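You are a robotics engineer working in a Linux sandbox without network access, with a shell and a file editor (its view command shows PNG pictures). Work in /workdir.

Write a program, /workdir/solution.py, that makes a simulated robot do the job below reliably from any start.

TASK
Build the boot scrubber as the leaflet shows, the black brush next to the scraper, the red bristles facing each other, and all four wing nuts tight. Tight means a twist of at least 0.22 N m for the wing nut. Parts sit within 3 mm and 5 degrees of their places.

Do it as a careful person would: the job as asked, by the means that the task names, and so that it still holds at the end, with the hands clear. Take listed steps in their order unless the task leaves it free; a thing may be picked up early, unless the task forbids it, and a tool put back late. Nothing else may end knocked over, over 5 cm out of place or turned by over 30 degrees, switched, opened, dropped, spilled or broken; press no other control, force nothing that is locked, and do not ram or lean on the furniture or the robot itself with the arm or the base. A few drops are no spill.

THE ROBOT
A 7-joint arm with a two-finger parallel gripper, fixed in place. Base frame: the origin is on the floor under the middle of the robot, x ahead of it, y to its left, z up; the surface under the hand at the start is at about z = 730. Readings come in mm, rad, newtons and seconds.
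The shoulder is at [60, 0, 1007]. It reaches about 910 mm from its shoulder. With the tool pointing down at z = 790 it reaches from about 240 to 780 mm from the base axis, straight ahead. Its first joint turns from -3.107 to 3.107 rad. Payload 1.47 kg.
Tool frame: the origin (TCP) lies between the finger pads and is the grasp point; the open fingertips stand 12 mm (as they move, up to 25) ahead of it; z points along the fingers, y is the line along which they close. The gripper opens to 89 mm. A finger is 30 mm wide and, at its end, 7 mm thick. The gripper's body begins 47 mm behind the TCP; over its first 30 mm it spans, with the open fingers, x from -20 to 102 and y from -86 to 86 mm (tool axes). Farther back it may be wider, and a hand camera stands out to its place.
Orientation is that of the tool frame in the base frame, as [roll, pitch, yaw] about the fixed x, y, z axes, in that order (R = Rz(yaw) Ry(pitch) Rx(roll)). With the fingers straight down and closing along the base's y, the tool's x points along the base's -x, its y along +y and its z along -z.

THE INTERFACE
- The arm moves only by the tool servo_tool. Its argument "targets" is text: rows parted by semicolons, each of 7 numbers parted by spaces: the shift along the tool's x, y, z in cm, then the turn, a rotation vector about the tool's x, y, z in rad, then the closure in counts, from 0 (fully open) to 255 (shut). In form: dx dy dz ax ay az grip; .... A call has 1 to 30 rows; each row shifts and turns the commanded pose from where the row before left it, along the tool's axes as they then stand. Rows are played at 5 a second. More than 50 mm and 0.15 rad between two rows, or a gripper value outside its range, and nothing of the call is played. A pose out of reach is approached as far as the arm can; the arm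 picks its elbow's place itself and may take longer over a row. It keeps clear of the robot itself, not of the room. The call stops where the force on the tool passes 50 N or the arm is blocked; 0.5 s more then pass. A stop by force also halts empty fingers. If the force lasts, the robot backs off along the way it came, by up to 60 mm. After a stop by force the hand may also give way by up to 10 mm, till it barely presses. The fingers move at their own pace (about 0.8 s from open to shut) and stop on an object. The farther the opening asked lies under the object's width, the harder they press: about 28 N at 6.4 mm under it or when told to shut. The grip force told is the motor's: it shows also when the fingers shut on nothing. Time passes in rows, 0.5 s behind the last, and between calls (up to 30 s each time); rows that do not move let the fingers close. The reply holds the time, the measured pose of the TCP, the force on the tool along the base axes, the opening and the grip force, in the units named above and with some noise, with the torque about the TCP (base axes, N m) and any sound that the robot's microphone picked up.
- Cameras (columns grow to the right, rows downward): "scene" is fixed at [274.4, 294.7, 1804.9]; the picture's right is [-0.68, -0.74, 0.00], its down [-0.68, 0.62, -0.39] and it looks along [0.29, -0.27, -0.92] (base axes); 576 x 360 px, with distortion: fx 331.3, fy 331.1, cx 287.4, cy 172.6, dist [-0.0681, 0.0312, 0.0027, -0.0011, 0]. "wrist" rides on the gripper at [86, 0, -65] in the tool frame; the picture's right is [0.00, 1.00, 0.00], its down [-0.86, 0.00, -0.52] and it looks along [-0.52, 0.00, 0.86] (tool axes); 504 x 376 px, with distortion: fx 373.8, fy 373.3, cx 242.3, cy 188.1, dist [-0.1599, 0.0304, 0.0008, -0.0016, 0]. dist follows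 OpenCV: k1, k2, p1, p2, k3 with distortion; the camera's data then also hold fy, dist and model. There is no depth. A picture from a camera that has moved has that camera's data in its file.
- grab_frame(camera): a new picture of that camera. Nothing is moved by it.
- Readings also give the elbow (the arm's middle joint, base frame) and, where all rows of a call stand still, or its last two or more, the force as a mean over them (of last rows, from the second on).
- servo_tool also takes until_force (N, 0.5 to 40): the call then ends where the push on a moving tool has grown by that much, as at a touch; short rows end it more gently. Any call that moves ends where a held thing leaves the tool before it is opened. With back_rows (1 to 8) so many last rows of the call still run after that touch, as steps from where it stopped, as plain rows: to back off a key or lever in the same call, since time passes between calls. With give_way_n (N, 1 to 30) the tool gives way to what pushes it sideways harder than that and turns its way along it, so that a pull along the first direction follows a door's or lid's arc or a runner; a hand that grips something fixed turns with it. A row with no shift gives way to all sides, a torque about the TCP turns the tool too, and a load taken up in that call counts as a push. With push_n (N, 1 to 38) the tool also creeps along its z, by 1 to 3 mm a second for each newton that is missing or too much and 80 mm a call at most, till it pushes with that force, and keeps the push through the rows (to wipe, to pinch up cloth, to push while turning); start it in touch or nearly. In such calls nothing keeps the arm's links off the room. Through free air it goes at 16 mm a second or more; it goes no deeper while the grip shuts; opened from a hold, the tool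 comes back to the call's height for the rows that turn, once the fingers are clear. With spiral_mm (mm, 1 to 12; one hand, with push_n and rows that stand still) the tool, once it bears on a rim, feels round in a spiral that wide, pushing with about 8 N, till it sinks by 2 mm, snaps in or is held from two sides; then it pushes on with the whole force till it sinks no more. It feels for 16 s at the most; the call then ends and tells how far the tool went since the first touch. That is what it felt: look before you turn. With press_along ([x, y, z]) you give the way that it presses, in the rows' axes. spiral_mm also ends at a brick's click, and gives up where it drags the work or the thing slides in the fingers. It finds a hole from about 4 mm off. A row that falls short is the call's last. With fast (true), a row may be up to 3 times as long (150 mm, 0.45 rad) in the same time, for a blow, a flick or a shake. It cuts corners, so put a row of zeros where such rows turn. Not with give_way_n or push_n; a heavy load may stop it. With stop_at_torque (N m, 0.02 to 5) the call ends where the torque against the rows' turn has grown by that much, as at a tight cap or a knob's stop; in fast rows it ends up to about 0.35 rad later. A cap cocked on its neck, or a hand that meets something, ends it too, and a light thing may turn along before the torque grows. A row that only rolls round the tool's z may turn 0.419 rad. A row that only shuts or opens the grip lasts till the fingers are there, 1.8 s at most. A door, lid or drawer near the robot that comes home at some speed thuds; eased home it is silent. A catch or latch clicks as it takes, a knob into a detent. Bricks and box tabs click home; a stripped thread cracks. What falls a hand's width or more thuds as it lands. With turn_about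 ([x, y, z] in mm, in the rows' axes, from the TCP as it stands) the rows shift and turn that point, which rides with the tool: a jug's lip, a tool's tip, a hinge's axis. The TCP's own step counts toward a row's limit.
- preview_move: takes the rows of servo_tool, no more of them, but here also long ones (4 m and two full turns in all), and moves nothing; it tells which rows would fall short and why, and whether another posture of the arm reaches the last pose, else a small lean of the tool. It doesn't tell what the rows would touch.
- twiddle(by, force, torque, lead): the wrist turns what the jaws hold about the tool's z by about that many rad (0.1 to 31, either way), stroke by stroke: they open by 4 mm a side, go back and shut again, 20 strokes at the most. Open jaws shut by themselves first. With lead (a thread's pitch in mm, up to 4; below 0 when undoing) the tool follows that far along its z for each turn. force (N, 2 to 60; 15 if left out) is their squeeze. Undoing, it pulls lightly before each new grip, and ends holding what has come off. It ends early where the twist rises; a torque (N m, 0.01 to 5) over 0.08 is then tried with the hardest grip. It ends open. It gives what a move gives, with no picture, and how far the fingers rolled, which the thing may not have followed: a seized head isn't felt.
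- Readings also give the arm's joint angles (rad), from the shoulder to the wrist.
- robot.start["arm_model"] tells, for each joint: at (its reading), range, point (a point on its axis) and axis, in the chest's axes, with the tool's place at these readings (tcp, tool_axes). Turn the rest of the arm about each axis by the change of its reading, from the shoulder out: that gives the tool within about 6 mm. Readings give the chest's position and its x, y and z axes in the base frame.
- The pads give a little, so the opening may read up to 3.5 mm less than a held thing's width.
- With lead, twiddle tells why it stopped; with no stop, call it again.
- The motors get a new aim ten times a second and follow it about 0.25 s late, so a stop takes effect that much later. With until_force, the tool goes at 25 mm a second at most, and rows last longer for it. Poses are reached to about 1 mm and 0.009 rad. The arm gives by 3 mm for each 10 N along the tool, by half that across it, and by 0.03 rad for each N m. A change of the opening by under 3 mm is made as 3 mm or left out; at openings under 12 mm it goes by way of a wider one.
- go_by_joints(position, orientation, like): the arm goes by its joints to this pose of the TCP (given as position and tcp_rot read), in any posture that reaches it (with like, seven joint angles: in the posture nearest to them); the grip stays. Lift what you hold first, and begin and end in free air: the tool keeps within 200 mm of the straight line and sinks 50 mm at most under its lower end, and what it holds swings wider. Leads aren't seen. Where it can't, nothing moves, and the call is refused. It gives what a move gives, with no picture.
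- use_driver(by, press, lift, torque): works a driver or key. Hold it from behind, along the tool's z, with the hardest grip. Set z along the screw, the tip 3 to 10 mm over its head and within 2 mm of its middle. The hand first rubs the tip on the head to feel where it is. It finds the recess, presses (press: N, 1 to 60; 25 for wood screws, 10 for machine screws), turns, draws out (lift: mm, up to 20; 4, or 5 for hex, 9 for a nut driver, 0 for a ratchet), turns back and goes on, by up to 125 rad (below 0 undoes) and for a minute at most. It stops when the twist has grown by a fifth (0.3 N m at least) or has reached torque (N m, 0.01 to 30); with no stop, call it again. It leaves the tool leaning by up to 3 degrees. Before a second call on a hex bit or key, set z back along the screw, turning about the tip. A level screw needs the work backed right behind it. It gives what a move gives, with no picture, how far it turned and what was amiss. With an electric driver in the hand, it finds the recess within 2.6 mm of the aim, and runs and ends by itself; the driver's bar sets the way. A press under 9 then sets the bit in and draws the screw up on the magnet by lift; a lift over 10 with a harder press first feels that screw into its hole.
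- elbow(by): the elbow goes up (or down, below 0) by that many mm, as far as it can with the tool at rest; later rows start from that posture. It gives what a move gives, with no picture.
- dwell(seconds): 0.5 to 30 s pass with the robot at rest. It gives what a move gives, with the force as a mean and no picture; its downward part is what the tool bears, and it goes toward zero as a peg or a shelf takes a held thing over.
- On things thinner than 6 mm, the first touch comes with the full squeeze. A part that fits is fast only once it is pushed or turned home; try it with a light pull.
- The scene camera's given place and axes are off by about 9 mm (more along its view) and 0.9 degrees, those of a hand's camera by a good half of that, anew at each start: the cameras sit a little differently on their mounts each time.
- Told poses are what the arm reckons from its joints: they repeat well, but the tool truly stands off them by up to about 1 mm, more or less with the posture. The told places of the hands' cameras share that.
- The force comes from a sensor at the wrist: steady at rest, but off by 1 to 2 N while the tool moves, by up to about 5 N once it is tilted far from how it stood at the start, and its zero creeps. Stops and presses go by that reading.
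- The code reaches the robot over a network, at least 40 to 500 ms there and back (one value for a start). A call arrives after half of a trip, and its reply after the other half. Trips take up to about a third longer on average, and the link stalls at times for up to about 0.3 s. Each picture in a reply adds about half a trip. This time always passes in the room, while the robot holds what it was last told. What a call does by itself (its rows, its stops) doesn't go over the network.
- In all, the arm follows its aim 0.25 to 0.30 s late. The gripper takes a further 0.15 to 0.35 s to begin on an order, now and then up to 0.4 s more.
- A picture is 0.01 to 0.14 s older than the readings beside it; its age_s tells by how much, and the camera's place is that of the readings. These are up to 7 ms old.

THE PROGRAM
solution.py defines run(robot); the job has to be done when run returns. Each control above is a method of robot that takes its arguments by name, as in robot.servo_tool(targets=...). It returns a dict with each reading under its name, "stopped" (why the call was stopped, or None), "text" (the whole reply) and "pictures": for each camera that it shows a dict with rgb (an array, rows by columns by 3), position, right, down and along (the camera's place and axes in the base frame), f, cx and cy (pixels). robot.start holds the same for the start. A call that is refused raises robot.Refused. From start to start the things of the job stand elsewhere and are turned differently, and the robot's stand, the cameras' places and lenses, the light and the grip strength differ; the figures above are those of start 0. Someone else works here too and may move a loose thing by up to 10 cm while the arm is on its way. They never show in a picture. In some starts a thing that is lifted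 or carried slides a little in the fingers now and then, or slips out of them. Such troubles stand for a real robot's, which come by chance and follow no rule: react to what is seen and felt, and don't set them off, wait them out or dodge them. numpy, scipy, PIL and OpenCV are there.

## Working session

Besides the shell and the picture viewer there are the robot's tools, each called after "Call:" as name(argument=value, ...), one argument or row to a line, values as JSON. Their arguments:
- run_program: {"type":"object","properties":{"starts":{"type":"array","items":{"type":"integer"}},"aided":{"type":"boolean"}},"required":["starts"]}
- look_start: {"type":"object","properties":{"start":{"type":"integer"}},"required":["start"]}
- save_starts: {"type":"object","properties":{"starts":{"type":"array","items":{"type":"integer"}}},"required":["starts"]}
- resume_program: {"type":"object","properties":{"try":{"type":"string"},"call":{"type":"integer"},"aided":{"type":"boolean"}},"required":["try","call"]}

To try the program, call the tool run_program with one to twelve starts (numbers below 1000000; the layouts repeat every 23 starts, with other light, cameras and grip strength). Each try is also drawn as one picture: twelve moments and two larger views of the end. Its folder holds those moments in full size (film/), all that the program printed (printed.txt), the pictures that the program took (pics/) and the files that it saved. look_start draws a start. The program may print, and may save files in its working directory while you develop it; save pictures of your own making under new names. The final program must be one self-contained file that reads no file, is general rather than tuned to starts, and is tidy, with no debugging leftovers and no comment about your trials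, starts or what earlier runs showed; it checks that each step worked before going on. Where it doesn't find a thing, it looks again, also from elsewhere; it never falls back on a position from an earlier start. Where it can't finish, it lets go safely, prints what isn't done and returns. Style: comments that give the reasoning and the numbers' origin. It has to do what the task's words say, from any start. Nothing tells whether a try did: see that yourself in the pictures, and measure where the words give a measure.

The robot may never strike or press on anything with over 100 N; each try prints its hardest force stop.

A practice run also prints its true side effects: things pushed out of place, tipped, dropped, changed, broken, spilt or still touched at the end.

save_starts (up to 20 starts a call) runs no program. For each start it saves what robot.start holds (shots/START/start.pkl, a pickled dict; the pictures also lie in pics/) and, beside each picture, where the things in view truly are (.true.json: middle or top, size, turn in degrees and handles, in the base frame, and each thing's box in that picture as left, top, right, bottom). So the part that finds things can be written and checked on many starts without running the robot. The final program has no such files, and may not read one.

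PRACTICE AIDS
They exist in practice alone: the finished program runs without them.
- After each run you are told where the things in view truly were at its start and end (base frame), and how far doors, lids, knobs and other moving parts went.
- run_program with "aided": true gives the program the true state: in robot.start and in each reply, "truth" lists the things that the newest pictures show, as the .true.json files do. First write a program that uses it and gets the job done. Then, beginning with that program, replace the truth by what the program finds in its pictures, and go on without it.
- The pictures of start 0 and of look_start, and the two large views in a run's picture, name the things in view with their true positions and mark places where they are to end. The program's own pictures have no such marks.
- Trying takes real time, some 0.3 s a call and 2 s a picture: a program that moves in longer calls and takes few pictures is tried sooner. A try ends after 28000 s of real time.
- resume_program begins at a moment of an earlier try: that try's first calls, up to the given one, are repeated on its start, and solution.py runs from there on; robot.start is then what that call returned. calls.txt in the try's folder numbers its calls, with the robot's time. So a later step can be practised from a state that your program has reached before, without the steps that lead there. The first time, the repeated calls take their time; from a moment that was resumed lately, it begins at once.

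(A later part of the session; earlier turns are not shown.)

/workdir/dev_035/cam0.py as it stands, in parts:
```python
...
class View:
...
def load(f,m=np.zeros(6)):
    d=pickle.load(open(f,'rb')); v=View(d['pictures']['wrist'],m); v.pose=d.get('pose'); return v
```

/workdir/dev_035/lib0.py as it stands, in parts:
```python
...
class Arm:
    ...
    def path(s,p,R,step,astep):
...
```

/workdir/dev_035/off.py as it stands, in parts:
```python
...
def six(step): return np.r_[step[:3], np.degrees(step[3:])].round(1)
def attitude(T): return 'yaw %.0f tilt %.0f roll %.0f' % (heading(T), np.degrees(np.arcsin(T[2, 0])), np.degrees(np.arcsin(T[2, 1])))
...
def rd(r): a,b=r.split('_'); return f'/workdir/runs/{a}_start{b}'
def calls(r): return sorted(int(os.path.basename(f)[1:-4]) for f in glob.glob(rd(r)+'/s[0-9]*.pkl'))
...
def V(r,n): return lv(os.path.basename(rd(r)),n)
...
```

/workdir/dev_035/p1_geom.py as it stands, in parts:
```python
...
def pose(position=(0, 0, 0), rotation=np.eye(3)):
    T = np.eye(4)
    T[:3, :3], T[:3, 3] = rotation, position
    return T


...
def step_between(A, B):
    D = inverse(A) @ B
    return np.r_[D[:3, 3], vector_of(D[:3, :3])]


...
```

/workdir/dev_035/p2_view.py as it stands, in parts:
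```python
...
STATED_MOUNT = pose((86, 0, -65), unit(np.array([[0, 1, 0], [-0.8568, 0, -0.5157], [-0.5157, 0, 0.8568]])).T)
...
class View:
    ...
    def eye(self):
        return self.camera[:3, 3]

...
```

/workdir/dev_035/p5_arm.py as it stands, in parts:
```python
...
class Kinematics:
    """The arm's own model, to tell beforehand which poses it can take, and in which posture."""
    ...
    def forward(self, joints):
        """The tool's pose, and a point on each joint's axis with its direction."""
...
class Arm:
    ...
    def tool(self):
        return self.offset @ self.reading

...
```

View /workdir/pics/t.png

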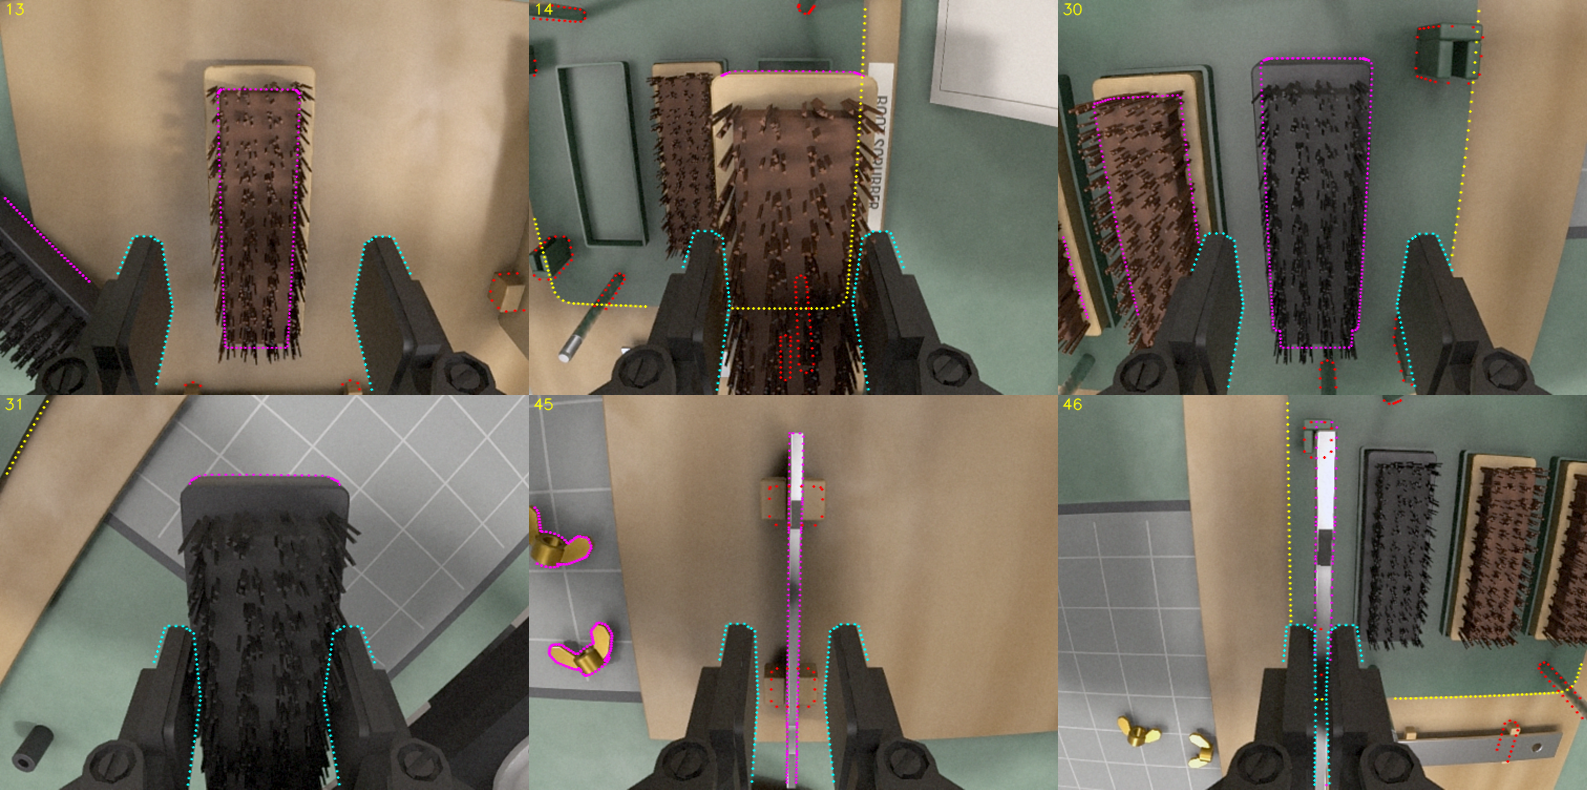

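```bash
cd /workdir/dev; cat > e1.py <<'E'
from off import *
import re
def readings(r):
    out={}
    for l in open(rd(r)+'/trace.txt'):
        m=re.match(r'(\d+) .*?\} \[([^]]*)\]',l); out[int(m[1])]=np.array(m[2].split(','),float)
    return out
def offsets(r,N):
    R=readings(r); G=[int(l.split()[0]) for l in open(rd(r)+'/calls.txt') if 'grab_frame' in l]; out=[]
    for n,c in enumerate(G[:N],1):
        v=V(r,n); k=max(k for k in R if k<c); out.append((n,v.tool[:3,3]-R[k],v.tool))
    return out
if __name__=='__main__':
    for n,o,T in offsets('037_1019',47): print(n,o.round(1),attitude(T),T[:3,3].round(0))
E
python3 e1.py | paste - - | expand -t 75
```

```text
1 [ 4.  -0.6  0.3] yaw -0 tilt 31 roll 0 [ 604.   -0. 1018.]               2 [ 0.8  2.1 -0.4] yaw 103 tilt 10 roll 0 [678.  68. 939.]
3 [ 1.2 -2.7 -0.6] yaw -97 tilt 10 roll -0 [683.   2. 939.]                4 [ 3.3 -1.  -1.3] yaw -26 tilt 10 roll 0 [716.  21. 939.]
5 [3.9 0.6 0.1] yaw 26 tilt 31 roll 0 [699. 306. 981.]                     6 [3.6 1.4 0.3] yaw 35 tilt 31 roll 0 [481. 301. 981.]
7 [ 4.  -0.9  0.1] yaw -28 tilt 31 roll 0 [ 478. -228.  981.]              8 [ 3.7 -1.3  0.1] yaw -20 tilt 31 roll -0 [ 695. -233.  980.]
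9 [ 3.9 -0.1 -0.2] yaw -0 tilt 25 roll 0 [ 619. -261.  908.]               10 [ 1.7 -2.2 -1. ] yaw -90 tilt 0 roll 0 [ 634. -261.  816.]
11 [ 1.5  1.6 -1.2] yaw 90 tilt -0 roll -0 [684.  42. 888.]                12 [3.9 0.2 0.1] yaw 0 tilt 25 roll 0 [ 692. -261.  907.]
13 [ 1.6 -2.4 -0.7] yaw -90 tilt 10 roll 0 [ 707. -260.  820.]             14 [ 1.2  2.1 -1.1] yaw 90 tilt 10 roll -0 [745.  41. 911.]
15 [4.3 0.4 1. ] yaw 14 tilt 25 roll -0 [ 804. -233.  907.]                16 [ 3.2 -1.9 -0.7] yaw -42 tilt 22 roll 8 [ 798. -200.  838.]
17 [ 3.3 -2.3 -0.1] yaw -41 tilt 27 roll 8 [ 810. -214.  838.]             18 [ 3.4 -1.8 -0.4] yaw -42 tilt 22 roll 8 [ 798. -201.  838.]
19 [2.8 1.6 0.4] yaw 54 tilt 30 roll 0 [381. -51. 894.]                    20 [ 3.2 -1.1 -1.1] yaw -36 tilt 5 roll 0 [432. -44. 906.]
21 [ 2.9  2.  -0.7] yaw 54 tilt 10 roll -0 [402. -21. 808.]                22 [ 3.6 -1.6 -0.2] yaw -36 tilt 15 roll -0 [419.  28. 897.]
23 [ 0.7 -2.  -0.3] yaw -126 tilt 10 roll -0 [411.  34. 809.]              24 [ 1.7  2.2 -0.7] yaw 90 tilt 10 roll 0 [624.  40. 912.]
25 [ 3.9 -0.2 -0.2] yaw 4 tilt 25 roll -0 [669.  37. 980.]                 26 [ 1.8  2.3 -0.1] yaw 84 tilt 25 roll 0 [675.  34. 980.]
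27 [ 2.  -2.5 -0.1] yaw -76 tilt 25 roll 0 [670.  43. 980.]                28 [ 2.6  1.9 -0.6] yaw 64 tilt 25 roll 0 [621.  25. 918.]
29 [ 3.  -2.   0.2] yaw -56 tilt 25 roll -0 [615.  50. 918.]               30 [ 1.7 -3.3 -0.9] yaw -91 tilt 10 roll 0 [623.  39. 826.]
31 [ 3.1 -1.9 -0.8] yaw -51 tilt 10 roll -0 [404.  19. 897.]               32 [ 3.2  1.4 -0.2] yaw 39 tilt 15 roll -0 [414.  25. 897.]
33 [ 0.2  1.2 -0.2] yaw 129 tilt 10 roll -0 [402.  21. 809.]               34 [ 1.5  2.2 -0.6] yaw 90 tilt 10 roll 0 [624.  40. 891.]
35 [ 4.   0.  -0.1] yaw 3 tilt 25 roll 0 [669.  38. 980.]                  36 [ 1.7  2.2 -0.1] yaw 84 tilt 25 roll 0 [675.  35. 981.]
37 [ 2.  -2.5  0. ] yaw -76 tilt 25 roll -0 [671.  43. 980.]               38 [ 2.6  2.  -0.5] yaw 64 tilt 25 roll 0 [620.  25. 918.]
39 [ 3.4 -2.2 -0.5] yaw -56 tilt 25 roll -0 [615.  50. 918.]               40 [ 1.9 -2.6 -0.4] yaw -90 tilt 10 roll 0 [622.  40. 826.]
41 [ 3.2 -1.9 -0.6] yaw -50 tilt 10 roll -0 [404.  18. 898.]               42 [ 3.   1.4 -0.4] yaw 40 tilt 15 roll 0 [413.  25. 897.]
43 [ 2.9 -1.7 -0.8] yaw -51 tilt 10 roll 0 [402.  21. 809.]                44 [ 1.4  2.1 -0.7] yaw 90 tilt 10 roll -0 [623.  40. 892.]
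45 [ 1.3  2.1 -0.5] yaw 90 tilt 10 roll -0 [ 573. -259.  830.]             46 [ 1.8  1.8 -0.8] yaw 90 tilt 10 roll 0 [577.  38. 912.]
47 [ 3.9  0.1 -0.2] yaw 4 tilt 25 roll 0 [669.  36. 981.]                  
```

```bash
cd /workdir/dev; cat > e2.py <<'E'
from e1 import *
from multiprocessing import Pool
def one(r):
    try: O=offsets(r,40)
    except Exception as e: return r,None
    A=np.vstack([np.c_[np.eye(3),T[:3,:3]] for _,_,T in O]); b=np.concatenate([o for _,o,_ in O])
    x=np.linalg.lstsq(A,b,rcond=None)[0]
    return r,np.r_[x,np.std(A@x-b)]
if __name__=='__main__':
    runs=[os.path.basename(d).replace('_start','_') for d in sorted(glob.glob('/workdir/runs/03[0457]_start*'))]
    with Pool(2) as p: R=p.map(one,runs)
    L=[f'{r:9s}'+' '.join(f'{v:5.1f}' for v in x[:3])+' |'+' '.join(f'{v:5.1f}' for v in x[3:6])+f' | {x[6]:.2f}' for r,x in R if x is not None]
    for i in range(0,len(L),2): print('      '.join(L[i:i+2]))
E
python3 e2.py
```

```text
030_184    1.2  -1.0  -0.2 |  0.3  -0.0  -0.1 | 0.25      030_185    1.1   0.5   0.0 |  0.3  -0.1   0.1 | 0.25
030_186    0.6  -0.9   0.3 |  0.2  -0.0   0.3 | 0.28      030_187    1.2   1.0   0.3 |  0.2   0.0   0.2 | 0.31
030_188   -1.1   0.7   0.3 |  0.1  -0.1   0.4 | 0.24      030_189    0.8  -0.9   0.3 |  0.1   0.1   0.3 | 0.26
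030_190   -1.7  -0.5   0.2 |  0.2   0.0   0.1 | 0.24      030_191    1.5   0.2   0.2 |  0.2  -0.0   0.2 | 0.20
030_192    0.8   0.9   0.1 |  0.3   0.0   0.1 | 0.22      030_193   -0.1   1.2   0.4 |  0.2   0.1   0.5 | 0.24
030_194    0.6  -1.4   0.1 |  0.2   0.1   0.1 | 0.25      030_196    0.0  -1.3   0.3 |  0.1   0.1   0.2 | 0.31
034_241   -0.8   0.7   0.2 |  0.2  -0.0   0.3 | 0.23      034_243    1.3  -0.3   0.2 |  0.2   0.1   0.3 | 0.24
034_244   -1.1  -0.2   0.0 |  0.3   0.0   0.1 | 0.34      034_245   -1.6  -0.2   0.4 |  0.2  -0.1   0.2 | 0.31
034_246    0.5  -0.9   0.2 |  0.2   0.0   0.3 | 0.23      034_247    0.8   1.2   0.3 |  0.2  -0.0   0.3 | 0.31
034_248    0.6  -1.4   0.4 |  0.1   0.0   0.3 | 0.25      034_249   -0.6   1.4   0.3 |  0.2  -0.1   0.3 | 0.31
034_250   -1.2   0.0   0.3 |  0.1   0.1   0.3 | 0.27      034_251   -0.5   1.3   0.2 |  0.2  -0.2   0.2 | 0.32
034_252   -1.3   0.9   0.1 |  0.3  -0.0   0.0 | 0.19      034_254    0.8   0.9   0.1 |  0.2   0.0   0.2 | 0.29
035_299    1.2  -0.6   0.2 |  0.2   0.0   0.2 | 0.34      035_300   -0.9   0.9   0.0 |  0.3   0.1  -0.0 | 0.28
035_301    1.1  -1.0   0.5 |  0.2  -0.2   0.4 | 0.28      035_302    1.3  -0.3  -0.1 |  0.3   0.2  -0.0 | 0.25
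035_303   -0.3   1.4   0.2 |  0.2   0.1   0.3 | 0.24      035_304   -1.0  -1.0   0.4 |  0.2  -0.1   0.4 | 0.29
035_305   -1.2   0.6   0.3 |  0.1   0.0   0.3 | 0.24      035_306    1.0   0.0   0.5 |  0.1  -0.1   0.4 | 0.28
035_307    1.2  -1.0   0.2 |  0.2   0.0   0.2 | 0.30      035_308   -0.6   1.5   0.5 |  0.1   0.0   0.4 | 0.35
035_309    0.8  -1.5   0.5 |  0.1  -0.1   0.5 | 0.24      035_311    1.4  -0.7   0.7 |  0.1   0.1   0.6 | 0.29
037_1012  -0.3   1.0   0.2 |  0.2  -0.0   0.1 | 0.33      037_1013  -1.3  -0.5   0.1 |  0.1  -0.0   0.1 | 0.32
037_1014   1.1  -0.8   0.3 |  0.2  -0.1   0.4 | 0.24      037_1015  -0.9  -1.4   0.2 |  0.2  -0.1   0.2 | 0.30
037_1016   0.1  -1.0   0.1 |  0.3   0.1   0.2 | 0.21      037_1017   1.1   0.8   0.3 |  0.2  -0.0   0.3 | 0.24
037_1018   0.3  -1.5   0.5 |  0.2  -0.0   0.4 | 0.24      037_1019   1.6  -0.2   0.2 |  2.1  -0.1   1.3 | 0.24
037_1020   0.1  -1.6   0.1 |  0.3  -0.0   0.1 | 0.30      037_1021   0.4  -1.2  -0.0 |  0.2  -0.0   0.0 | 0.22
037_1022   1.1   0.4   0.3 |  0.2  -0.0   0.3 | 0.26      037_1023   1.3   0.8   0.2 |  0.3   0.0   0.3 | 0.30
```

Call:
save_starts(
  starts=[1019,2000,2001,2002,2003,2004,2005,2006,2007,2008,2009,2010,2011,2012,2013,2014,2015,2016,2017,2018],
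)

```text
shots/1019: start.pkl, pics/000_scene.true.json, pics/000_wrist.true.json
shots/2000: start.pkl, pics/000_scene.true.json, pics/000_wrist.true.json
shots/2001: start.pkl, pics/000_scene.true.json, pics/000_wrist.true.json
shots/2002: start.pkl, pics/000_scene.true.json, pics/000_wrist.true.json
shots/2003: start.pkl, pics/000_scene.true.json, pics/000_wrist.true.json
shots/2004: start.pkl, pics/000_scene.true.json, pics/000_wrist.true.json
shots/2005: start.pkl, pics/000_scene.true.json, pics/000_wrist.true.json
shots/2006: start.pkl, pics/000_scene.true.json, pics/000_wrist.true.json
shots/2007: start.pkl, pics/000_scene.true.json, pics/000_wrist.true.json
shots/2008: start.pkl, pics/000_scene.true.json, pics/000_wrist.true.json
shots/2009: start.pkl, pics/000_scene.true.json, pics/000_wrist.true.json
shots/2010: start.pkl, pics/000_scene.true.json, pics/000_wrist.true.json
shots/2011: start.pkl, pics/000_scene.true.json, pics/000_wrist.true.json
shots/2012: start.pkl, pics/000_scene.true.json, pics/000_wrist.true.json
shots/2013: start.pkl, pics/000_scene.true.json, pics/000_wrist.true.json
shots/2014: start.pkl, pics/000_scene.true.json, pics/000_wrist.true.json
shots/2015: start.pkl, pics/000_scene.true.json, pics/000_wrist.true.json
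shots/2016: start.pkl, pics/000_scene.true.json, pics/000_wrist.true.json
shots/2017: start.pkl, pics/000_scene.true.json, pics/000_wrist.true.json
shots/2018: start.pkl, pics/000_scene.true.json, pics/000_wrist.true.json
```

```bash
cd /workdir/dev; cat > e2.py <<'E'
from off import *
out=[]
for d in sorted(glob.glob('/workdir/shots/*/start.pkl'),key=lambda d:int(d.split('/')[-2])):
    S=pickle.load(open(d,'rb')); p=S['pictures']['wrist']
    R=pose(S['position'],Rotation.from_euler('xyz',S['tcp_rot']).as_matrix())
    v=View(p,88,STATED_MOUNT,np.ones(3)); K=Kinematics(S)
    s=step_between(R,v.tool); f=step_between(K.forward(np.array(S['joint angles']))[0],v.tool)
    out.append(f"{d.split('/')[-2]:>5s} "+' '.join(f'{x:5.1f}' for x in six(s))+' | '+' '.join(f'{x:5.1f}' for x in f[:3]))
for i in range(0,len(out),2): print('      '.join(out[i:i+2]))
E
python3 e2.py
```

```text
    0  -0.7  -0.9   0.3   0.0   0.0  -0.1 |  -0.8  -1.3   0.1          1   1.4   0.9   0.3   0.0  -0.0  -0.1 |   1.3   1.2   0.3
    2  -1.3   0.5   0.0   0.0  -0.1  -0.0 |  -1.4   0.4  -0.3          3   1.2  -1.9   0.4  -0.0   0.0  -0.0 |   0.8  -2.3   0.7
    4  -1.3   0.3  -0.1  -0.1  -0.1  -0.2 |  -1.3  -0.0  -0.3          5   1.0   1.3   0.2  -0.0  -0.0  -0.0 |   1.2   0.6  -0.3
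    6  -1.3  -0.1  -0.1  -0.1  -0.1  -0.1 |  -1.2  -0.3   0.1          7  -0.3   1.0   0.2  -0.0  -0.1   0.1 |  -0.3   0.6  -0.1
    8   1.1   0.2  -0.1   0.0  -0.1  -0.0 |   0.9   0.2   0.4          9  -0.9  -0.8  -0.1  -0.0  -0.2   0.0 |  -0.7  -1.4  -0.5
   10  -1.1   0.2   0.1   0.1  -0.1  -0.0 |  -1.2   0.1  -0.0         11  -0.6   1.5  -0.2   0.1  -0.1   0.0 |  -1.3   1.7  -0.3
   12  -0.0   1.4  -0.1   0.0  -0.1   0.1 |  -0.2   1.8  -0.2         13   1.0   0.4  -0.1   0.0  -0.2   0.1 |   1.1   1.0   0.6
   14   0.7   1.1  -0.2   0.1  -0.1   0.1 |   1.3   0.6  -0.5         15   1.2   0.8  -0.2   0.0  -0.2   0.1 |   1.5   0.2  -0.5
   16   1.7  -0.5  -0.1   0.1  -0.1  -0.1 |   1.9  -0.5  -0.0         17   1.0  -0.8   0.0   0.1  -0.1  -0.1 |   0.8  -0.6  -0.4
   18  -1.3  -0.7  -0.4   0.1  -0.1   0.1 |  -1.2  -0.6  -0.2         19  -0.8   1.1  -0.1  -0.1  -0.0  -0.0 |  -0.9   1.7   0.2
   20   1.8  -0.5  -0.2   0.0  -0.2   0.0 |   1.8  -1.1   0.4         21   1.3   1.3   0.0  -0.0  -0.0  -0.0 |   1.9   1.5   0.5
   22  -1.3   1.0  -0.1   0.1  -0.1  -0.1 |  -1.3   1.1  -0.4         23   0.3   0.9   0.0  -0.1  -0.1   0.0 |   0.0   1.5  -0.3
   24   0.7   1.0   0.3   0.0  -0.1  -0.0 |   0.6   1.0  -0.3         25  -0.2   1.2   0.0   0.0  -0.1  -0.1 |  -0.1   1.0   0.2
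   46  -0.9   0.2   0.0   0.0  -0.1   0.0 |  -1.4  -0.1  -0.5         47   0.3   1.5  -0.1  -0.0  -0.1  -0.0 |   0.2   2.0   0.6
 1019   0.4  -0.1   1.1   0.1  -0.1   0.0 |   0.2  -0.1   0.7       2000   0.7   1.7  -0.1  -0.0  -0.0  -0.0 |   0.5   1.5   0.1
 2001  -0.8  -0.8   0.2   0.0  -0.1  -0.1 |  -0.3  -1.5   0.1       2002  -0.9   1.2   0.4   0.0   0.0   0.0 |  -0.7   1.8   0.4
 2003   1.7  -0.4   0.2  -0.0  -0.1  -0.0 |   1.8  -0.2   0.4       2004   1.9   0.8  -0.1   0.0  -0.1   0.0 |   1.6   0.9   0.0
 2005   1.1   0.8  -0.2  -0.0  -0.0   0.0 |   2.0   1.1   0.0       2006   0.3   1.5   0.1  -0.0  -0.0  -0.1 |  -0.1   0.8   0.0
 2007   1.3  -0.4  -0.1   0.0  -0.1   0.1 |   1.5  -0.3  -0.3       2008   0.3  -1.8   0.1  -0.1  -0.0   0.0 |   0.3  -1.7  -0.4
 2009  -0.6  -1.4   2.5  -0.0  -0.1  -0.0 |  -0.5  -1.4   2.0       2010  -0.7   0.2   0.4   0.0  -0.1  -0.0 |  -0.6   0.4   0.7
 2011  -1.2   0.3  -0.1   0.1  -0.1  -0.1 |  -0.8   1.1  -0.1       2012   1.5  -0.5   0.0   0.0  -0.1  -0.0 |   1.6  -0.4  -0.4
 2013   2.0   0.1  -0.1   0.1  -0.2   0.0 |   1.4  -0.3  -0.1       2014   1.5  -0.2   0.0   0.1  -0.2   0.1 |   1.7  -0.2  -0.4
 2015   0.2  -1.7   0.0  -0.0  -0.1  -0.0 |   0.0  -1.8  -0.2       2016  -1.5   0.1  -0.1   0.1  -0.1  -0.1 |  -1.1  -0.2  -0.1
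 2017   2.0  -0.1  -0.1   0.0  -0.1  -0.1 |   2.0   0.3  -0.0       2018  -1.0   0.2  -0.0   0.1  -0.1  -0.0 |  -0.7   0.8  -0.4
```

Call:
save_starts(
  starts=[2019,2020,2021,2022,2023,2024,2025,2026,2027,2028,2029,2030,2031,2032,2033,2034,2035,2036,2037,2038],
)

```text
shots/2019: start.pkl, pics/000_scene.true.json, pics/000_wrist.true.json
shots/2020: start.pkl, pics/000_scene.true.json, pics/000_wrist.true.json
shots/2021: start.pkl, pics/000_scene.true.json, pics/000_wrist.true.json
shots/2022: start.pkl, pics/000_scene.true.json, pics/000_wrist.true.json
shots/2023: start.pkl, pics/000_scene.true.json, pics/000_wrist.true.json
shots/2024: start.pkl, pics/000_scene.true.json, pics/000_wrist.true.json
shots/2025: start.pkl, pics/000_scene.true.json, pics/000_wrist.true.json
shots/2026: start.pkl, pics/000_scene.true.json, pics/000_wrist.true.json
shots/2027: start.pkl, pics/000_scene.true.json, pics/000_wrist.true.json
shots/2028: start.pkl, pics/000_scene.true.json, pics/000_wrist.true.json
shots/2029: start.pkl, pics/000_scene.true.json, pics/000_wrist.true.json
shots/2030: start.pkl, pics/000_scene.true.json, pics/000_wrist.true.json
shots/2031: start.pkl, pics/000_scene.true.json, pics/000_wrist.true.json
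shots/2032: start.pkl, pics/000_scene.true.json, pics/000_wrist.true.json
shots/2033: start.pkl, pics/000_scene.true.json, pics/000_wrist.true.json
shots/2034: start.pkl, pics/000_scene.true.json, pics/000_wrist.true.json
shots/2035: start.pkl, pics/000_scene.true.json, pics/000_wrist.true.json
shots/2036: start.pkl, pics/000_scene.true.json, pics/000_wrist.true.json
shots/2037: start.pkl, pics/000_scene.true.json, pics/000_wrist.true.json
shots/2038: start.pkl, pics/000_scene.true.json, pics/000_wrist.true.json
```

Call:
save_starts(
  starts=[2039,2040,2041,2042,2043,2044,2045,2046,2047,2048,2049,2050,2051,2052,2053,2054,2055,2056,2057,2058],
)

```text
shots/2039: start.pkl, pics/000_scene.true.json, pics/000_wrist.true.json
shots/2040: start.pkl, pics/000_scene.true.json, pics/000_wrist.true.json
shots/2041: start.pkl, pics/000_scene.true.json, pics/000_wrist.true.json
shots/2042: start.pkl, pics/000_scene.true.json, pics/000_wrist.true.json
shots/2043: start.pkl, pics/000_scene.true.json, pics/000_wrist.true.json
shots/2044: start.pkl, pics/000_scene.true.json, pics/000_wrist.true.json
shots/2045: start.pkl, pics/000_scene.true.json, pics/000_wrist.true.json
shots/2046: start.pkl, pics/000_scene.true.json, pics/000_wrist.true.json
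shots/2047: start.pkl, pics/000_scene.true.json, pics/000_wrist.true.json
shots/2048: start.pkl, pics/000_scene.true.json, pics/000_wrist.true.json
shots/2049: start.pkl, pics/000_scene.true.json, pics/000_wrist.true.json
shots/2050: start.pkl, pics/000_scene.true.json, pics/000_wrist.true.json
shots/2051: start.pkl, pics/000_scene.true.json, pics/000_wrist.true.json
shots/2052: start.pkl, pics/000_scene.true.json, pics/000_wrist.true.json
shots/2053: start.pkl, pics/000_scene.true.json, pics/000_wrist.true.json
shots/2054: start.pkl, pics/000_scene.true.json, pics/000_wrist.true.json
shots/2055: start.pkl, pics/000_scene.true.json, pics/000_wrist.true.json
shots/2056: start.pkl, pics/000_scene.true.json, pics/000_wrist.true.json
shots/2057: start.pkl, pics/000_scene.true.json, pics/000_wrist.true.json
shots/2058: start.pkl, pics/000_scene.true.json, pics/000_wrist.true.json
```

Call:
save_starts(
  starts=[2059,2060,2061,2062,2063,2064,2065,2066,2067,2068,2069,2070,2071,2072,2073,2074,2075,2076,2077,2078],
)

```text
shots/2059: start.pkl, pics/000_scene.true.json, pics/000_wrist.true.json
shots/2060: start.pkl, pics/000_scene.true.json, pics/000_wrist.true.json
shots/2061: start.pkl, pics/000_scene.true.json, pics/000_wrist.true.json
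shots/2062: start.pkl, pics/000_scene.true.json, pics/000_wrist.true.json
shots/2063: start.pkl, pics/000_scene.true.json, pics/000_wrist.true.json
shots/2064: start.pkl, pics/000_scene.true.json, pics/000_wrist.true.json
shots/2065: start.pkl, pics/000_scene.true.json, pics/000_wrist.true.json
shots/2066: start.pkl, pics/000_scene.true.json, pics/000_wrist.true.json
shots/2067: start.pkl, pics/000_scene.true.json, pics/000_wrist.true.json
shots/2068: start.pkl, pics/000_scene.true.json, pics/000_wrist.true.json
shots/2069: start.pkl, pics/000_scene.true.json, pics/000_wrist.true.json
shots/2070: start.pkl, pics/000_scene.true.json, pics/000_wrist.true.json
shots/2071: start.pkl, pics/000_scene.true.json, pics/000_wrist.true.json
shots/2072: start.pkl, pics/000_scene.true.json, pics/000_wrist.true.json
shots/2073: start.pkl, pics/000_scene.true.json, pics/000_wrist.true.json
shots/2074: start.pkl, pics/000_scene.true.json, pics/000_wrist.true.json
shots/2075: start.pkl, pics/000_scene.true.json, pics/000_wrist.true.json
shots/2076: start.pkl, pics/000_scene.true.json, pics/000_wrist.true.json
shots/2077: start.pkl, pics/000_scene.true.json, pics/000_wrist.true.json
shots/2078: start.pkl, pics/000_scene.true.json, pics/000_wrist.true.json
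```

Call:
save_starts(
  starts=[2079,2080,2081,2082,2083,2084,2085,2086,2087,2088,2089,2090,2091,2092,2093,2094,2095,2096,2097,2098],
)

```text
shots/2079: start.pkl, pics/000_scene.true.json, pics/000_wrist.true.json
shots/2080: start.pkl, pics/000_scene.true.json, pics/000_wrist.true.json
shots/2081: start.pkl, pics/000_scene.true.json, pics/000_wrist.true.json
shots/2082: start.pkl, pics/000_scene.true.json, pics/000_wrist.true.json
shots/2083: start.pkl, pics/000_scene.true.json, pics/000_wrist.true.json
shots/2084: start.pkl, pics/000_scene.true.json, pics/000_wrist.true.json
shots/2085: start.pkl, pics/000_scene.true.json, pics/000_wrist.true.json
shots/2086: start.pkl, pics/000_scene.true.json, pics/000_wrist.true.json
shots/2087: start.pkl, pics/000_scene.true.json, pics/000_wrist.true.json
shots/2088: start.pkl, pics/000_scene.true.json, pics/000_wrist.true.json
shots/2089: start.pkl, pics/000_scene.true.json, pics/000_wrist.true.json
shots/2090: start.pkl, pics/000_scene.true.json, pics/000_wrist.true.json
shots/2091: start.pkl, pics/000_scene.true.json, pics/000_wrist.true.json
shots/2092: start.pkl, pics/000_scene.true.json, pics/000_wrist.true.json
shots/2093: start.pkl, pics/000_scene.true.json, pics/000_wrist.true.json
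shots/2094: start.pkl, pics/000_scene.true.json, pics/000_wrist.true.json
shots/2095: start.pkl, pics/000_scene.true.json, pics/000_wrist.true.json
shots/2096: start.pkl, pics/000_scene.true.json, pics/000_wrist.true.json
shots/2097: start.pkl, pics/000_scene.true.json, pics/000_wrist.true.json
shots/2098: start.pkl, pics/000_scene.true.json, pics/000_wrist.true.json
```

```bash
cd /workdir/dev; cat > e2.py <<'E'
from off import *
rows=[]
for d in sorted(glob.glob('/workdir/shots/*/start.pkl'),key=lambda d:int(d.split('/')[-2])):
    S=pickle.load(open(d,'rb')); p=S['pictures']['wrist']
    R=pose(S['position'],Rotation.from_euler('xyz',S['tcp_rot']).as_matrix())
    v=View(p,88,STATED_MOUNT,np.ones(3)); s=six(step_between(R,v.tool))
    c=v.raw.reshape(-1,3); lap=cv2.Laplacian(v.raw.mean(2),cv2.CV_32F)
    rows.append((int(d.split('/')[-2]),*s,*v.size,p['f'],p['cx'],p['cy'],p['dist'][0],*np.median(c,0),np.median(abs(lap))))
A=np.array(rows); np.set_printoptions(precision=2,linewidth=200); print(len(A))
print(np.percentile(A[:,1:],(0,5,50,95,100),axis=0))
print(A[(abs(A[:,3])>0.7)|(np.hypot(A[:,1],A[:,2])>2.4)])
for k in (9,10,11,13,16): print(k,A[np.argsort(A[:,k])[[0,1,-2,-1]],0])
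pickle.dump(A,open('starts.pkl','wb'))
E
python3 e2.py; python3 - <<'E'
import pickle,glob,collections
print(collections.Counter(tuple(round(pickle.load(open(f'{d}/v{n:03d}.pkl','rb'))['opening']) for n in (2,3,4)) for d in glob.glob('/workdir/runs/03[0457]_start*')))
E
```

```text
128
[[ -1.5   -2.    -0.4   -0.1   -0.2   -0.2  504.   376.   373.8  242.3  188.1   -0.16  81.    83.    62.     1.67]
 [ -1.3   -1.6   -0.2   -0.1   -0.2   -0.1  504.   376.   373.8  242.3  188.1   -0.16  88.7   96.    73.     1.78]
 [  0.     0.     0.    -0.    -0.1   -0.   504.   376.   373.8  242.3  188.1   -0.16 107.5  112.    90.     3.  ]
 [  1.76   1.5    0.4    0.1   -0.     0.1  504.   376.   373.8  242.3  188.1   -0.16 126.65 134.3  108.65   5.33]
 [  2.     1.8    2.5    0.2    0.     0.1  504.   376.   373.8  242.3  188.1   -0.16 140.   144.   122.     5.67]]
[[1019.      0.4    -0.1     1.1     0.1    -0.1     0.    504.    376.    373.8   242.3   188.1    -0.16  128.    136.    107.      5.  ]
 [2009.     -0.6    -1.4     2.5    -0.     -0.1    -0.    504.    376.    373.8   242.3   188.1    -0.16   96.    107.     82.      3.33]
 [2093.     -1.3    -1.7     2.1     0.     -0.1     0.1   504.    376.    373.8   242.3   188.1    -0.16  106.    101.     79.      3.67]]
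9 [   0.    1. 2097. 2098.]
10 [   0.    1. 2097. 2098.]
11 [   0.    1. 2097. 2098.]
13 [  25. 2053. 2038. 2000.]
16 [2057. 2034. 2038. 2027.]
Counter({(89, 89, 89): 48})
```

```bash
cd /workdir/dev; wc -l p*.py; grep -n "STATED_MOUNT" *.py | grep -v "^solution" | head -30; cat p2_view.py
```

```text
   145 p1_geom.py
   216 p2_view.py
   223 p3_parts.py
   385 p4_scene.py
   187 p5_arm.py
   424 p6_plan.py
   659 p7_job.py
  2239 total
e2.py:6:    v=View(p,88,STATED_MOUNT,np.ones(3)); s=six(step_between(R,v.tool))
fitfing.py:5:    d=pickle.load(open(f,'rb')); v=View(d['pictures']['wrist'],d['pose'][2],STATED_MOUNT,np.ones(3)); v.d=d; return v
fitfing.py:26:def mnt(x): return nudged(STATED_MOUNT,x[:6]*[1,1,1,.01,.01,.01])
p2_view.py:5:STATED_MOUNT = pose((86, 0, -65), unit(np.array([[0, 1, 0], [-0.8568, 0, -0.5157], [-0.5157, 0, 0.8568]])).T)
p2_view.py:17:        self.tool = pose(picture["position"], u @ vt) @ inverse(STATED_MOUNT)
p4_scene.py:345:            view.mount = nudged(STATED_MOUNT, x[:6])
p5_arm.py:93:        self.mount, self.balance = STATED_MOUNT, np.ones(3)
p7_job.py:151:                log('base', base[:3, 3], heading(base), value, 'mount', six(step_between(STATED_MOUNT, arm.mount)))  #DEV
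t3.py:6:    for v in views: v.mount=STATED_MOUNT; v.set_balance(b)
t3.py:10:        for v in views: v.mount=STATED_MOUNT
# ----------------------------------------------------------------------------------------
# Pictures of the hand camera, and fitting outlines to them
# ----------------------------------------------------------------------------------------
# The camera's stated place on the gripper; its true place is measured in every run.
STATED_MOUNT = pose((86, 0, -65), unit(np.array([[0, 1, 0], [-0.8568, 0, -0.5157], [-0.5157, 0, 0.8568]])).T)


def ramp(value, zero, one):
    return np.clip((value - zero) / (one - zero), 0, 1)


class View:
    """A picture of the hand camera, with the pose of the tool that it was taken from."""

    def __init__(self, picture, opening, mount, balance):
        u, _, vt = np.linalg.svd(np.array([picture["right"], picture["down"], picture["along"]]).T)
        self.tool = pose(picture["position"], u @ vt) @ inverse(STATED_MOUNT)
        self.opening, self.mount = opening, mount
        self.load = []    # the bodies of a part that is in the fingers
        self.raw = picture["rgb"].astype(np.float32)
        self.size = np.array(self.raw.shape[1::-1])
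        self.focal = np.array([picture["f"], picture.get("fy", picture["f"])])
        self.centre = np.array([picture["cx"], picture["cy"]])
        self.lens = np.array(picture.get("dist", np.zeros(5)), float)
        self.set_balance(balance)

    def set_balance(self, balance):
        """Scores from 0 to 1 for each material, once the board has its usual colour.

        They go by the ratios of the channels, which shadows hardly change. Each ramp runs from the material's
        nearest neighbour in colour (mostly the board, at g/r = 0.81 and b/g = 0.73) to the material itself.
        """
        self.rgb = self.raw * np.float32(balance)
        r, g, b = cv2.split(cv2.GaussianBlur(self.rgb, (0, 0), 0.7) + 3)
        light = (r + g + b) / 3
        glint = ramp(self.raw[..., 0], 200, 230) * ramp(g / r, 0.87, 0.92) * ramp(b / g, 0.96, 0.88)
        black = np.maximum(ramp(light, 110, 75) * ramp(g / r, 1.13, 1.06) * ramp(b / r, 0.74, 0.86),
                           ramp(light, 62, 44) * ramp(g / r, 1.32, 1.22) * ramp(g / r, 0.70, 0.77))
        brass = np.maximum(ramp(b / g, 0.60, 0.44) * ramp(g / r, 0.56, 0.64), glint * ramp(g / r, 1.08, 1.04))
        steel = ramp(b / r, 0.72, 0.90) * ramp(g / r, 1.12, 1.05)
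        self.score = {
            "green": ramp(g / r, 0.88, 1.04),
            "dark": ramp(light, 85, 45),
            # The grey mat in shadow is nearly black too, so this score goes on rising with darkness.
            "black": black * (1 + 1.2 * np.log(np.clip(80 / light, 1, 2.6))),
            "brass": brass,
            # Thin brass edges blur into the grey mat or a shiny strip; against those, being yellowish is enough.
            "yellow": brass + np.maximum(brass, ramp(b / g, 0.90, 0.72)),
            "red": ramp(g / r, 0.52, 0.42) * ramp(b / g, 0.60, 0.72),
            "brown": ramp(g / r, 0.79, 0.73) * ramp(g / r, 0.48, 0.56) * ramp(b / g, 0.58, 0.68) * ramp(r, 150, 120),
            "wood": ramp(g / r, 0.98, 0.90) * ramp(g / r, 0.62, 0.72) * ramp(light, 35, 60),
            "pale": ramp(b / g - light / 1300, 0.66, 0.61) * ramp(g / r, 0.72, 0.77) * ramp(g / r, 0.94, 0.89),
            "steel": steel,
            # On something grey, flat steel only stands out where it mirrors the ceiling's light.
            "mirror": steel * (1 + ramp(light, 175, 225)),
            "shade": -np.log(light),
        }

    @property
    def camera(self):
        return self.tool @ self.mount

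    @property
    def eye(self):
        return self.camera[:3, 3]

    def project(self, points):
        q = carry(inverse(self.camera), points)
        n = q[..., :2] / np.maximum(q[..., 2:], 1.0)
        x, y = n[..., 0], n[..., 1]
        r2 = np.minimum(x * x + y * y, 2.0)
        k1, k2, p1, p2, k3 = self.lens
        bent = n * (1 + r2 * (k1 + r2 * (k2 + r2 * k3)))[..., None]
        bent += np.stack([2 * p1 * x * y + p2 * (r2 + 2 * x * x), p1 * (r2 + 2 * y * y) + 2 * p2 * x * y], -1)
        return bent * self.focal + self.centre

    def rays(self, pixels):
        n = (np.array(pixels, float).reshape(-1, 1, 2) - self.centre) / self.focal
        n = cv2.undistortPointsIter(n, np.eye(3), self.lens, None, None, (cv2.TERM_CRITERIA_COUNT, 20, 0))
        return np.c_[n[:, 0], np.ones(len(n))] @ self.camera[:3, :3].T

    def at_height(self, pixels, z):
        rays = self.rays(pixels)
        return self.eye + rays * (z - self.eye[2]) / rays[:, 2:]

    def pixel_size(self, points):
        return np.linalg.norm(points - self.eye, axis=-1) / self.focal[0]

    def within(self, pixels, margin=2):
        return ((pixels >= margin) & (pixels <= self.size - 1 - margin)).all(-1)

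    @staticmethod
    def sample(image, pixels):
        pixels = np.float32(pixels)
        return cv2.remap(image, pixels[..., 0], pixels[..., 1], cv2.INTER_LINEAR, borderMode=cv2.BORDER_REPLICATE)


def in_the_way(view, middle, radius, bodies):
    """Those (solid, pose) bodies that may hide some of the ball round `middle`."""
    sight, distance = unit(middle - view.eye), np.linalg.norm(middle - view.eye)
    near = []
    for solid, T in bodies:
        to_body = carry(T, solid.middle) - view.eye
        along = np.clip(to_body @ sight, 0, distance)
        if np.linalg.norm(to_body - along * sight) < solid.radius + radius * min(1, (along + solid.radius) / distance):
            near.append((solid, T))
    return near


def hidden(view, points, bodies, before=0.999):
    """Which points have one of the (solid, pose) bodies in their line of sight."""
    result = np.zeros(len(points), bool)
    for solid, T in bodies:
        back = inverse(T)
        result |= solid.entry(carry(back, view.eye), carry(back, points)) < before
    return result


def outline(view, feature, T, blockers=()):
    """The visible outline of a feature at pose T: points in its frame, outward normals in the picture."""
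    eye, own = carry(inverse(T), view.eye), [(s, T) for s in feature.solids + feature.masks]
    found = []
    for k, solid in enumerate(feature.solids):
        rim = solid.on_outline(eye)
        points, tangents = solid.points[rim], solid.tangents[rim]
        out = unit(np.cross(tangents, points - eye))
        out *= np.sign((out * (points - solid.middle)).sum(1))[:, None]
        pixels = view.project(carry(T, points))
        normals = unit(view.project(carry(T, points + 0.1 * tangents)) - pixels)[:, ::-1] * (1, -1)
        out *= 2.5 * view.pixel_size(carry(T, points))[:, None]
        beside = carry(T, points + out)
        normals *= np.sign((normals * (view.project(beside) - pixels)).sum(1))[:, None]
        keep = view.within(pixels, 4) & ~hidden(view, beside, own[:k] + own[k + 1:], np.inf)
        keep &= ~hidden(view, beside, blockers, 1.0) & ~hidden(view, carry(T, points - out), blockers)
        found.append((points[keep], normals[keep]))
    return [np.concatenate(column) for column in zip(*found)]


def find_edges(view, material, pixels, normals, reach):
    """Along each normal, the pixel where the material ends, and by how much its score drops."""
    steps = np.arange(-reach - 2, reach + 2.25, 0.5)
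    profile = view.sample(view.score[material], pixels[:, None] + steps[:, None] * normals[:, None])
    drop = (profile[:, :-8] + profile[:, 2:-6] - profile[:, 6:-2] - profile[:, 8:]) / 2
    steps = steps[4:-4]
    best = (drop * (1 - 0.5 * (steps / reach) ** 2)).argmax(1)
    offset = steps[best]
    # The scores saturate, so the edge is refined to where the two sides' colours mix by half.
    near = np.arange(-2.5, 2.75, 0.5)
    for _ in range(2):
        colours = view.sample(view.rgb, pixels[:, None] + (offset[:, None] + near)[..., None] * normals[:, None])
        inner, outer = colours[:, :2].mean(1, keepdims=True), colours[:, -2:].mean(1, keepdims=True)
        share = ((colours - outer) * (inner - outer)).sum(2) / (((inner - outer) ** 2).sum(2) + 1e-3)
        offset = offset + np.clip((np.clip(share, 0, 1).mean(1) - 0.5) * 5.5, -1, 1)
    edges = pixels + offset[:, None] * normals
    return edges, drop[np.arange(len(best)), best] * view.within(edges, 3)


class Edges:
    """The edges in a picture that lie within `reach` mm of a feature's outline."""

    def __init__(self, view, feature, T, blockers, reach):
        self.view = view
        self.points, self.normals = outline(view, feature, T, blockers)
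        self.pixels, self.noise = np.zeros((0, 2)), 1.0
        if len(self.points):
            size = np.median(view.pixel_size(carry(T, self.points)))
            reach = np.clip(max(reach, 2 * feature.roughness) / size, 2, 40)
            pixels, drop = find_edges(view, feature.material, view.project(carry(T, self.points)), self.normals, reach)
            clear = drop > 0.35
            self.points, self.normals, self.pixels = self.points[clear], self.normals[clear], pixels[clear]
            self.noise = reach / 4

    def misfit(self, T):
        return ((self.view.project(carry(T, self.points)) - self.pixels) * self.normals).sum(1) / self.noise


def robust_steps(misfit, x, spread, rounds=3):
    """Gauss-Newton with Cauchy weights, and a prior of the given spread round x = 0."""
    for _ in range(rounds):
        r = misfit(x)
        J = np.stack([(misfit(x + d) - r) * 1e3 for d in np.diag(spread * 1e-3)], 1)
        weight = 0.25 / (1 + r * r)    # neighbouring edge points err together, so each counts a quarter
        x = x - spread * np.linalg.solve(J.T @ (J * weight[:, None]) + np.eye(len(x)), J.T @ (weight * r) + x / spread)
    return x


def fit(features, T, views, blockers, spread, frame, reaches):
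    """Move pose T till the outlines lie on the pictures' edges; spread is (mm x 3, degrees x 3) in `frame`."""
    inside, spread = inverse(frame) @ T, np.r_[spread[:3], np.radians(spread[3:])]
    step = np.zeros(6)
    for reach in reaches:
        edges = [Edges(view, feature, nudged(frame, step) @ inside, near, reach)
                 for view, near in zip(views, blockers) for feature in features]

        def misfit(x):
            moved = nudged(frame, x) @ inside
            return np.concatenate([e.misfit(moved) for e in edges])

        step = robust_steps(misfit, step, spread)
    return nudged(frame, step) @ inside


def contrast(features, T, views, blockers):
    """How well pose T explains the pictures (1 = the material ends all along the outline), and mm of outline seen."""
    drops = []
    for view, near in zip(views, blockers):
        for feature in features:
            points, normals = outline(view, feature, T, near)
            if len(points):
                points = carry(T, points)
                across = normals * (1.5 + (0.4 + 1.5 * feature.roughness) / view.pixel_size(points))[:, None]
                inner, outer = view.sample(view.score[feature.material], view.project(points) + np.stack([-across, across]))
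                drops += list(np.clip(inner - outer, 0, 1))
    return float(np.mean(drops)) if drops else 0.0, 2.0 * len(drops)
```

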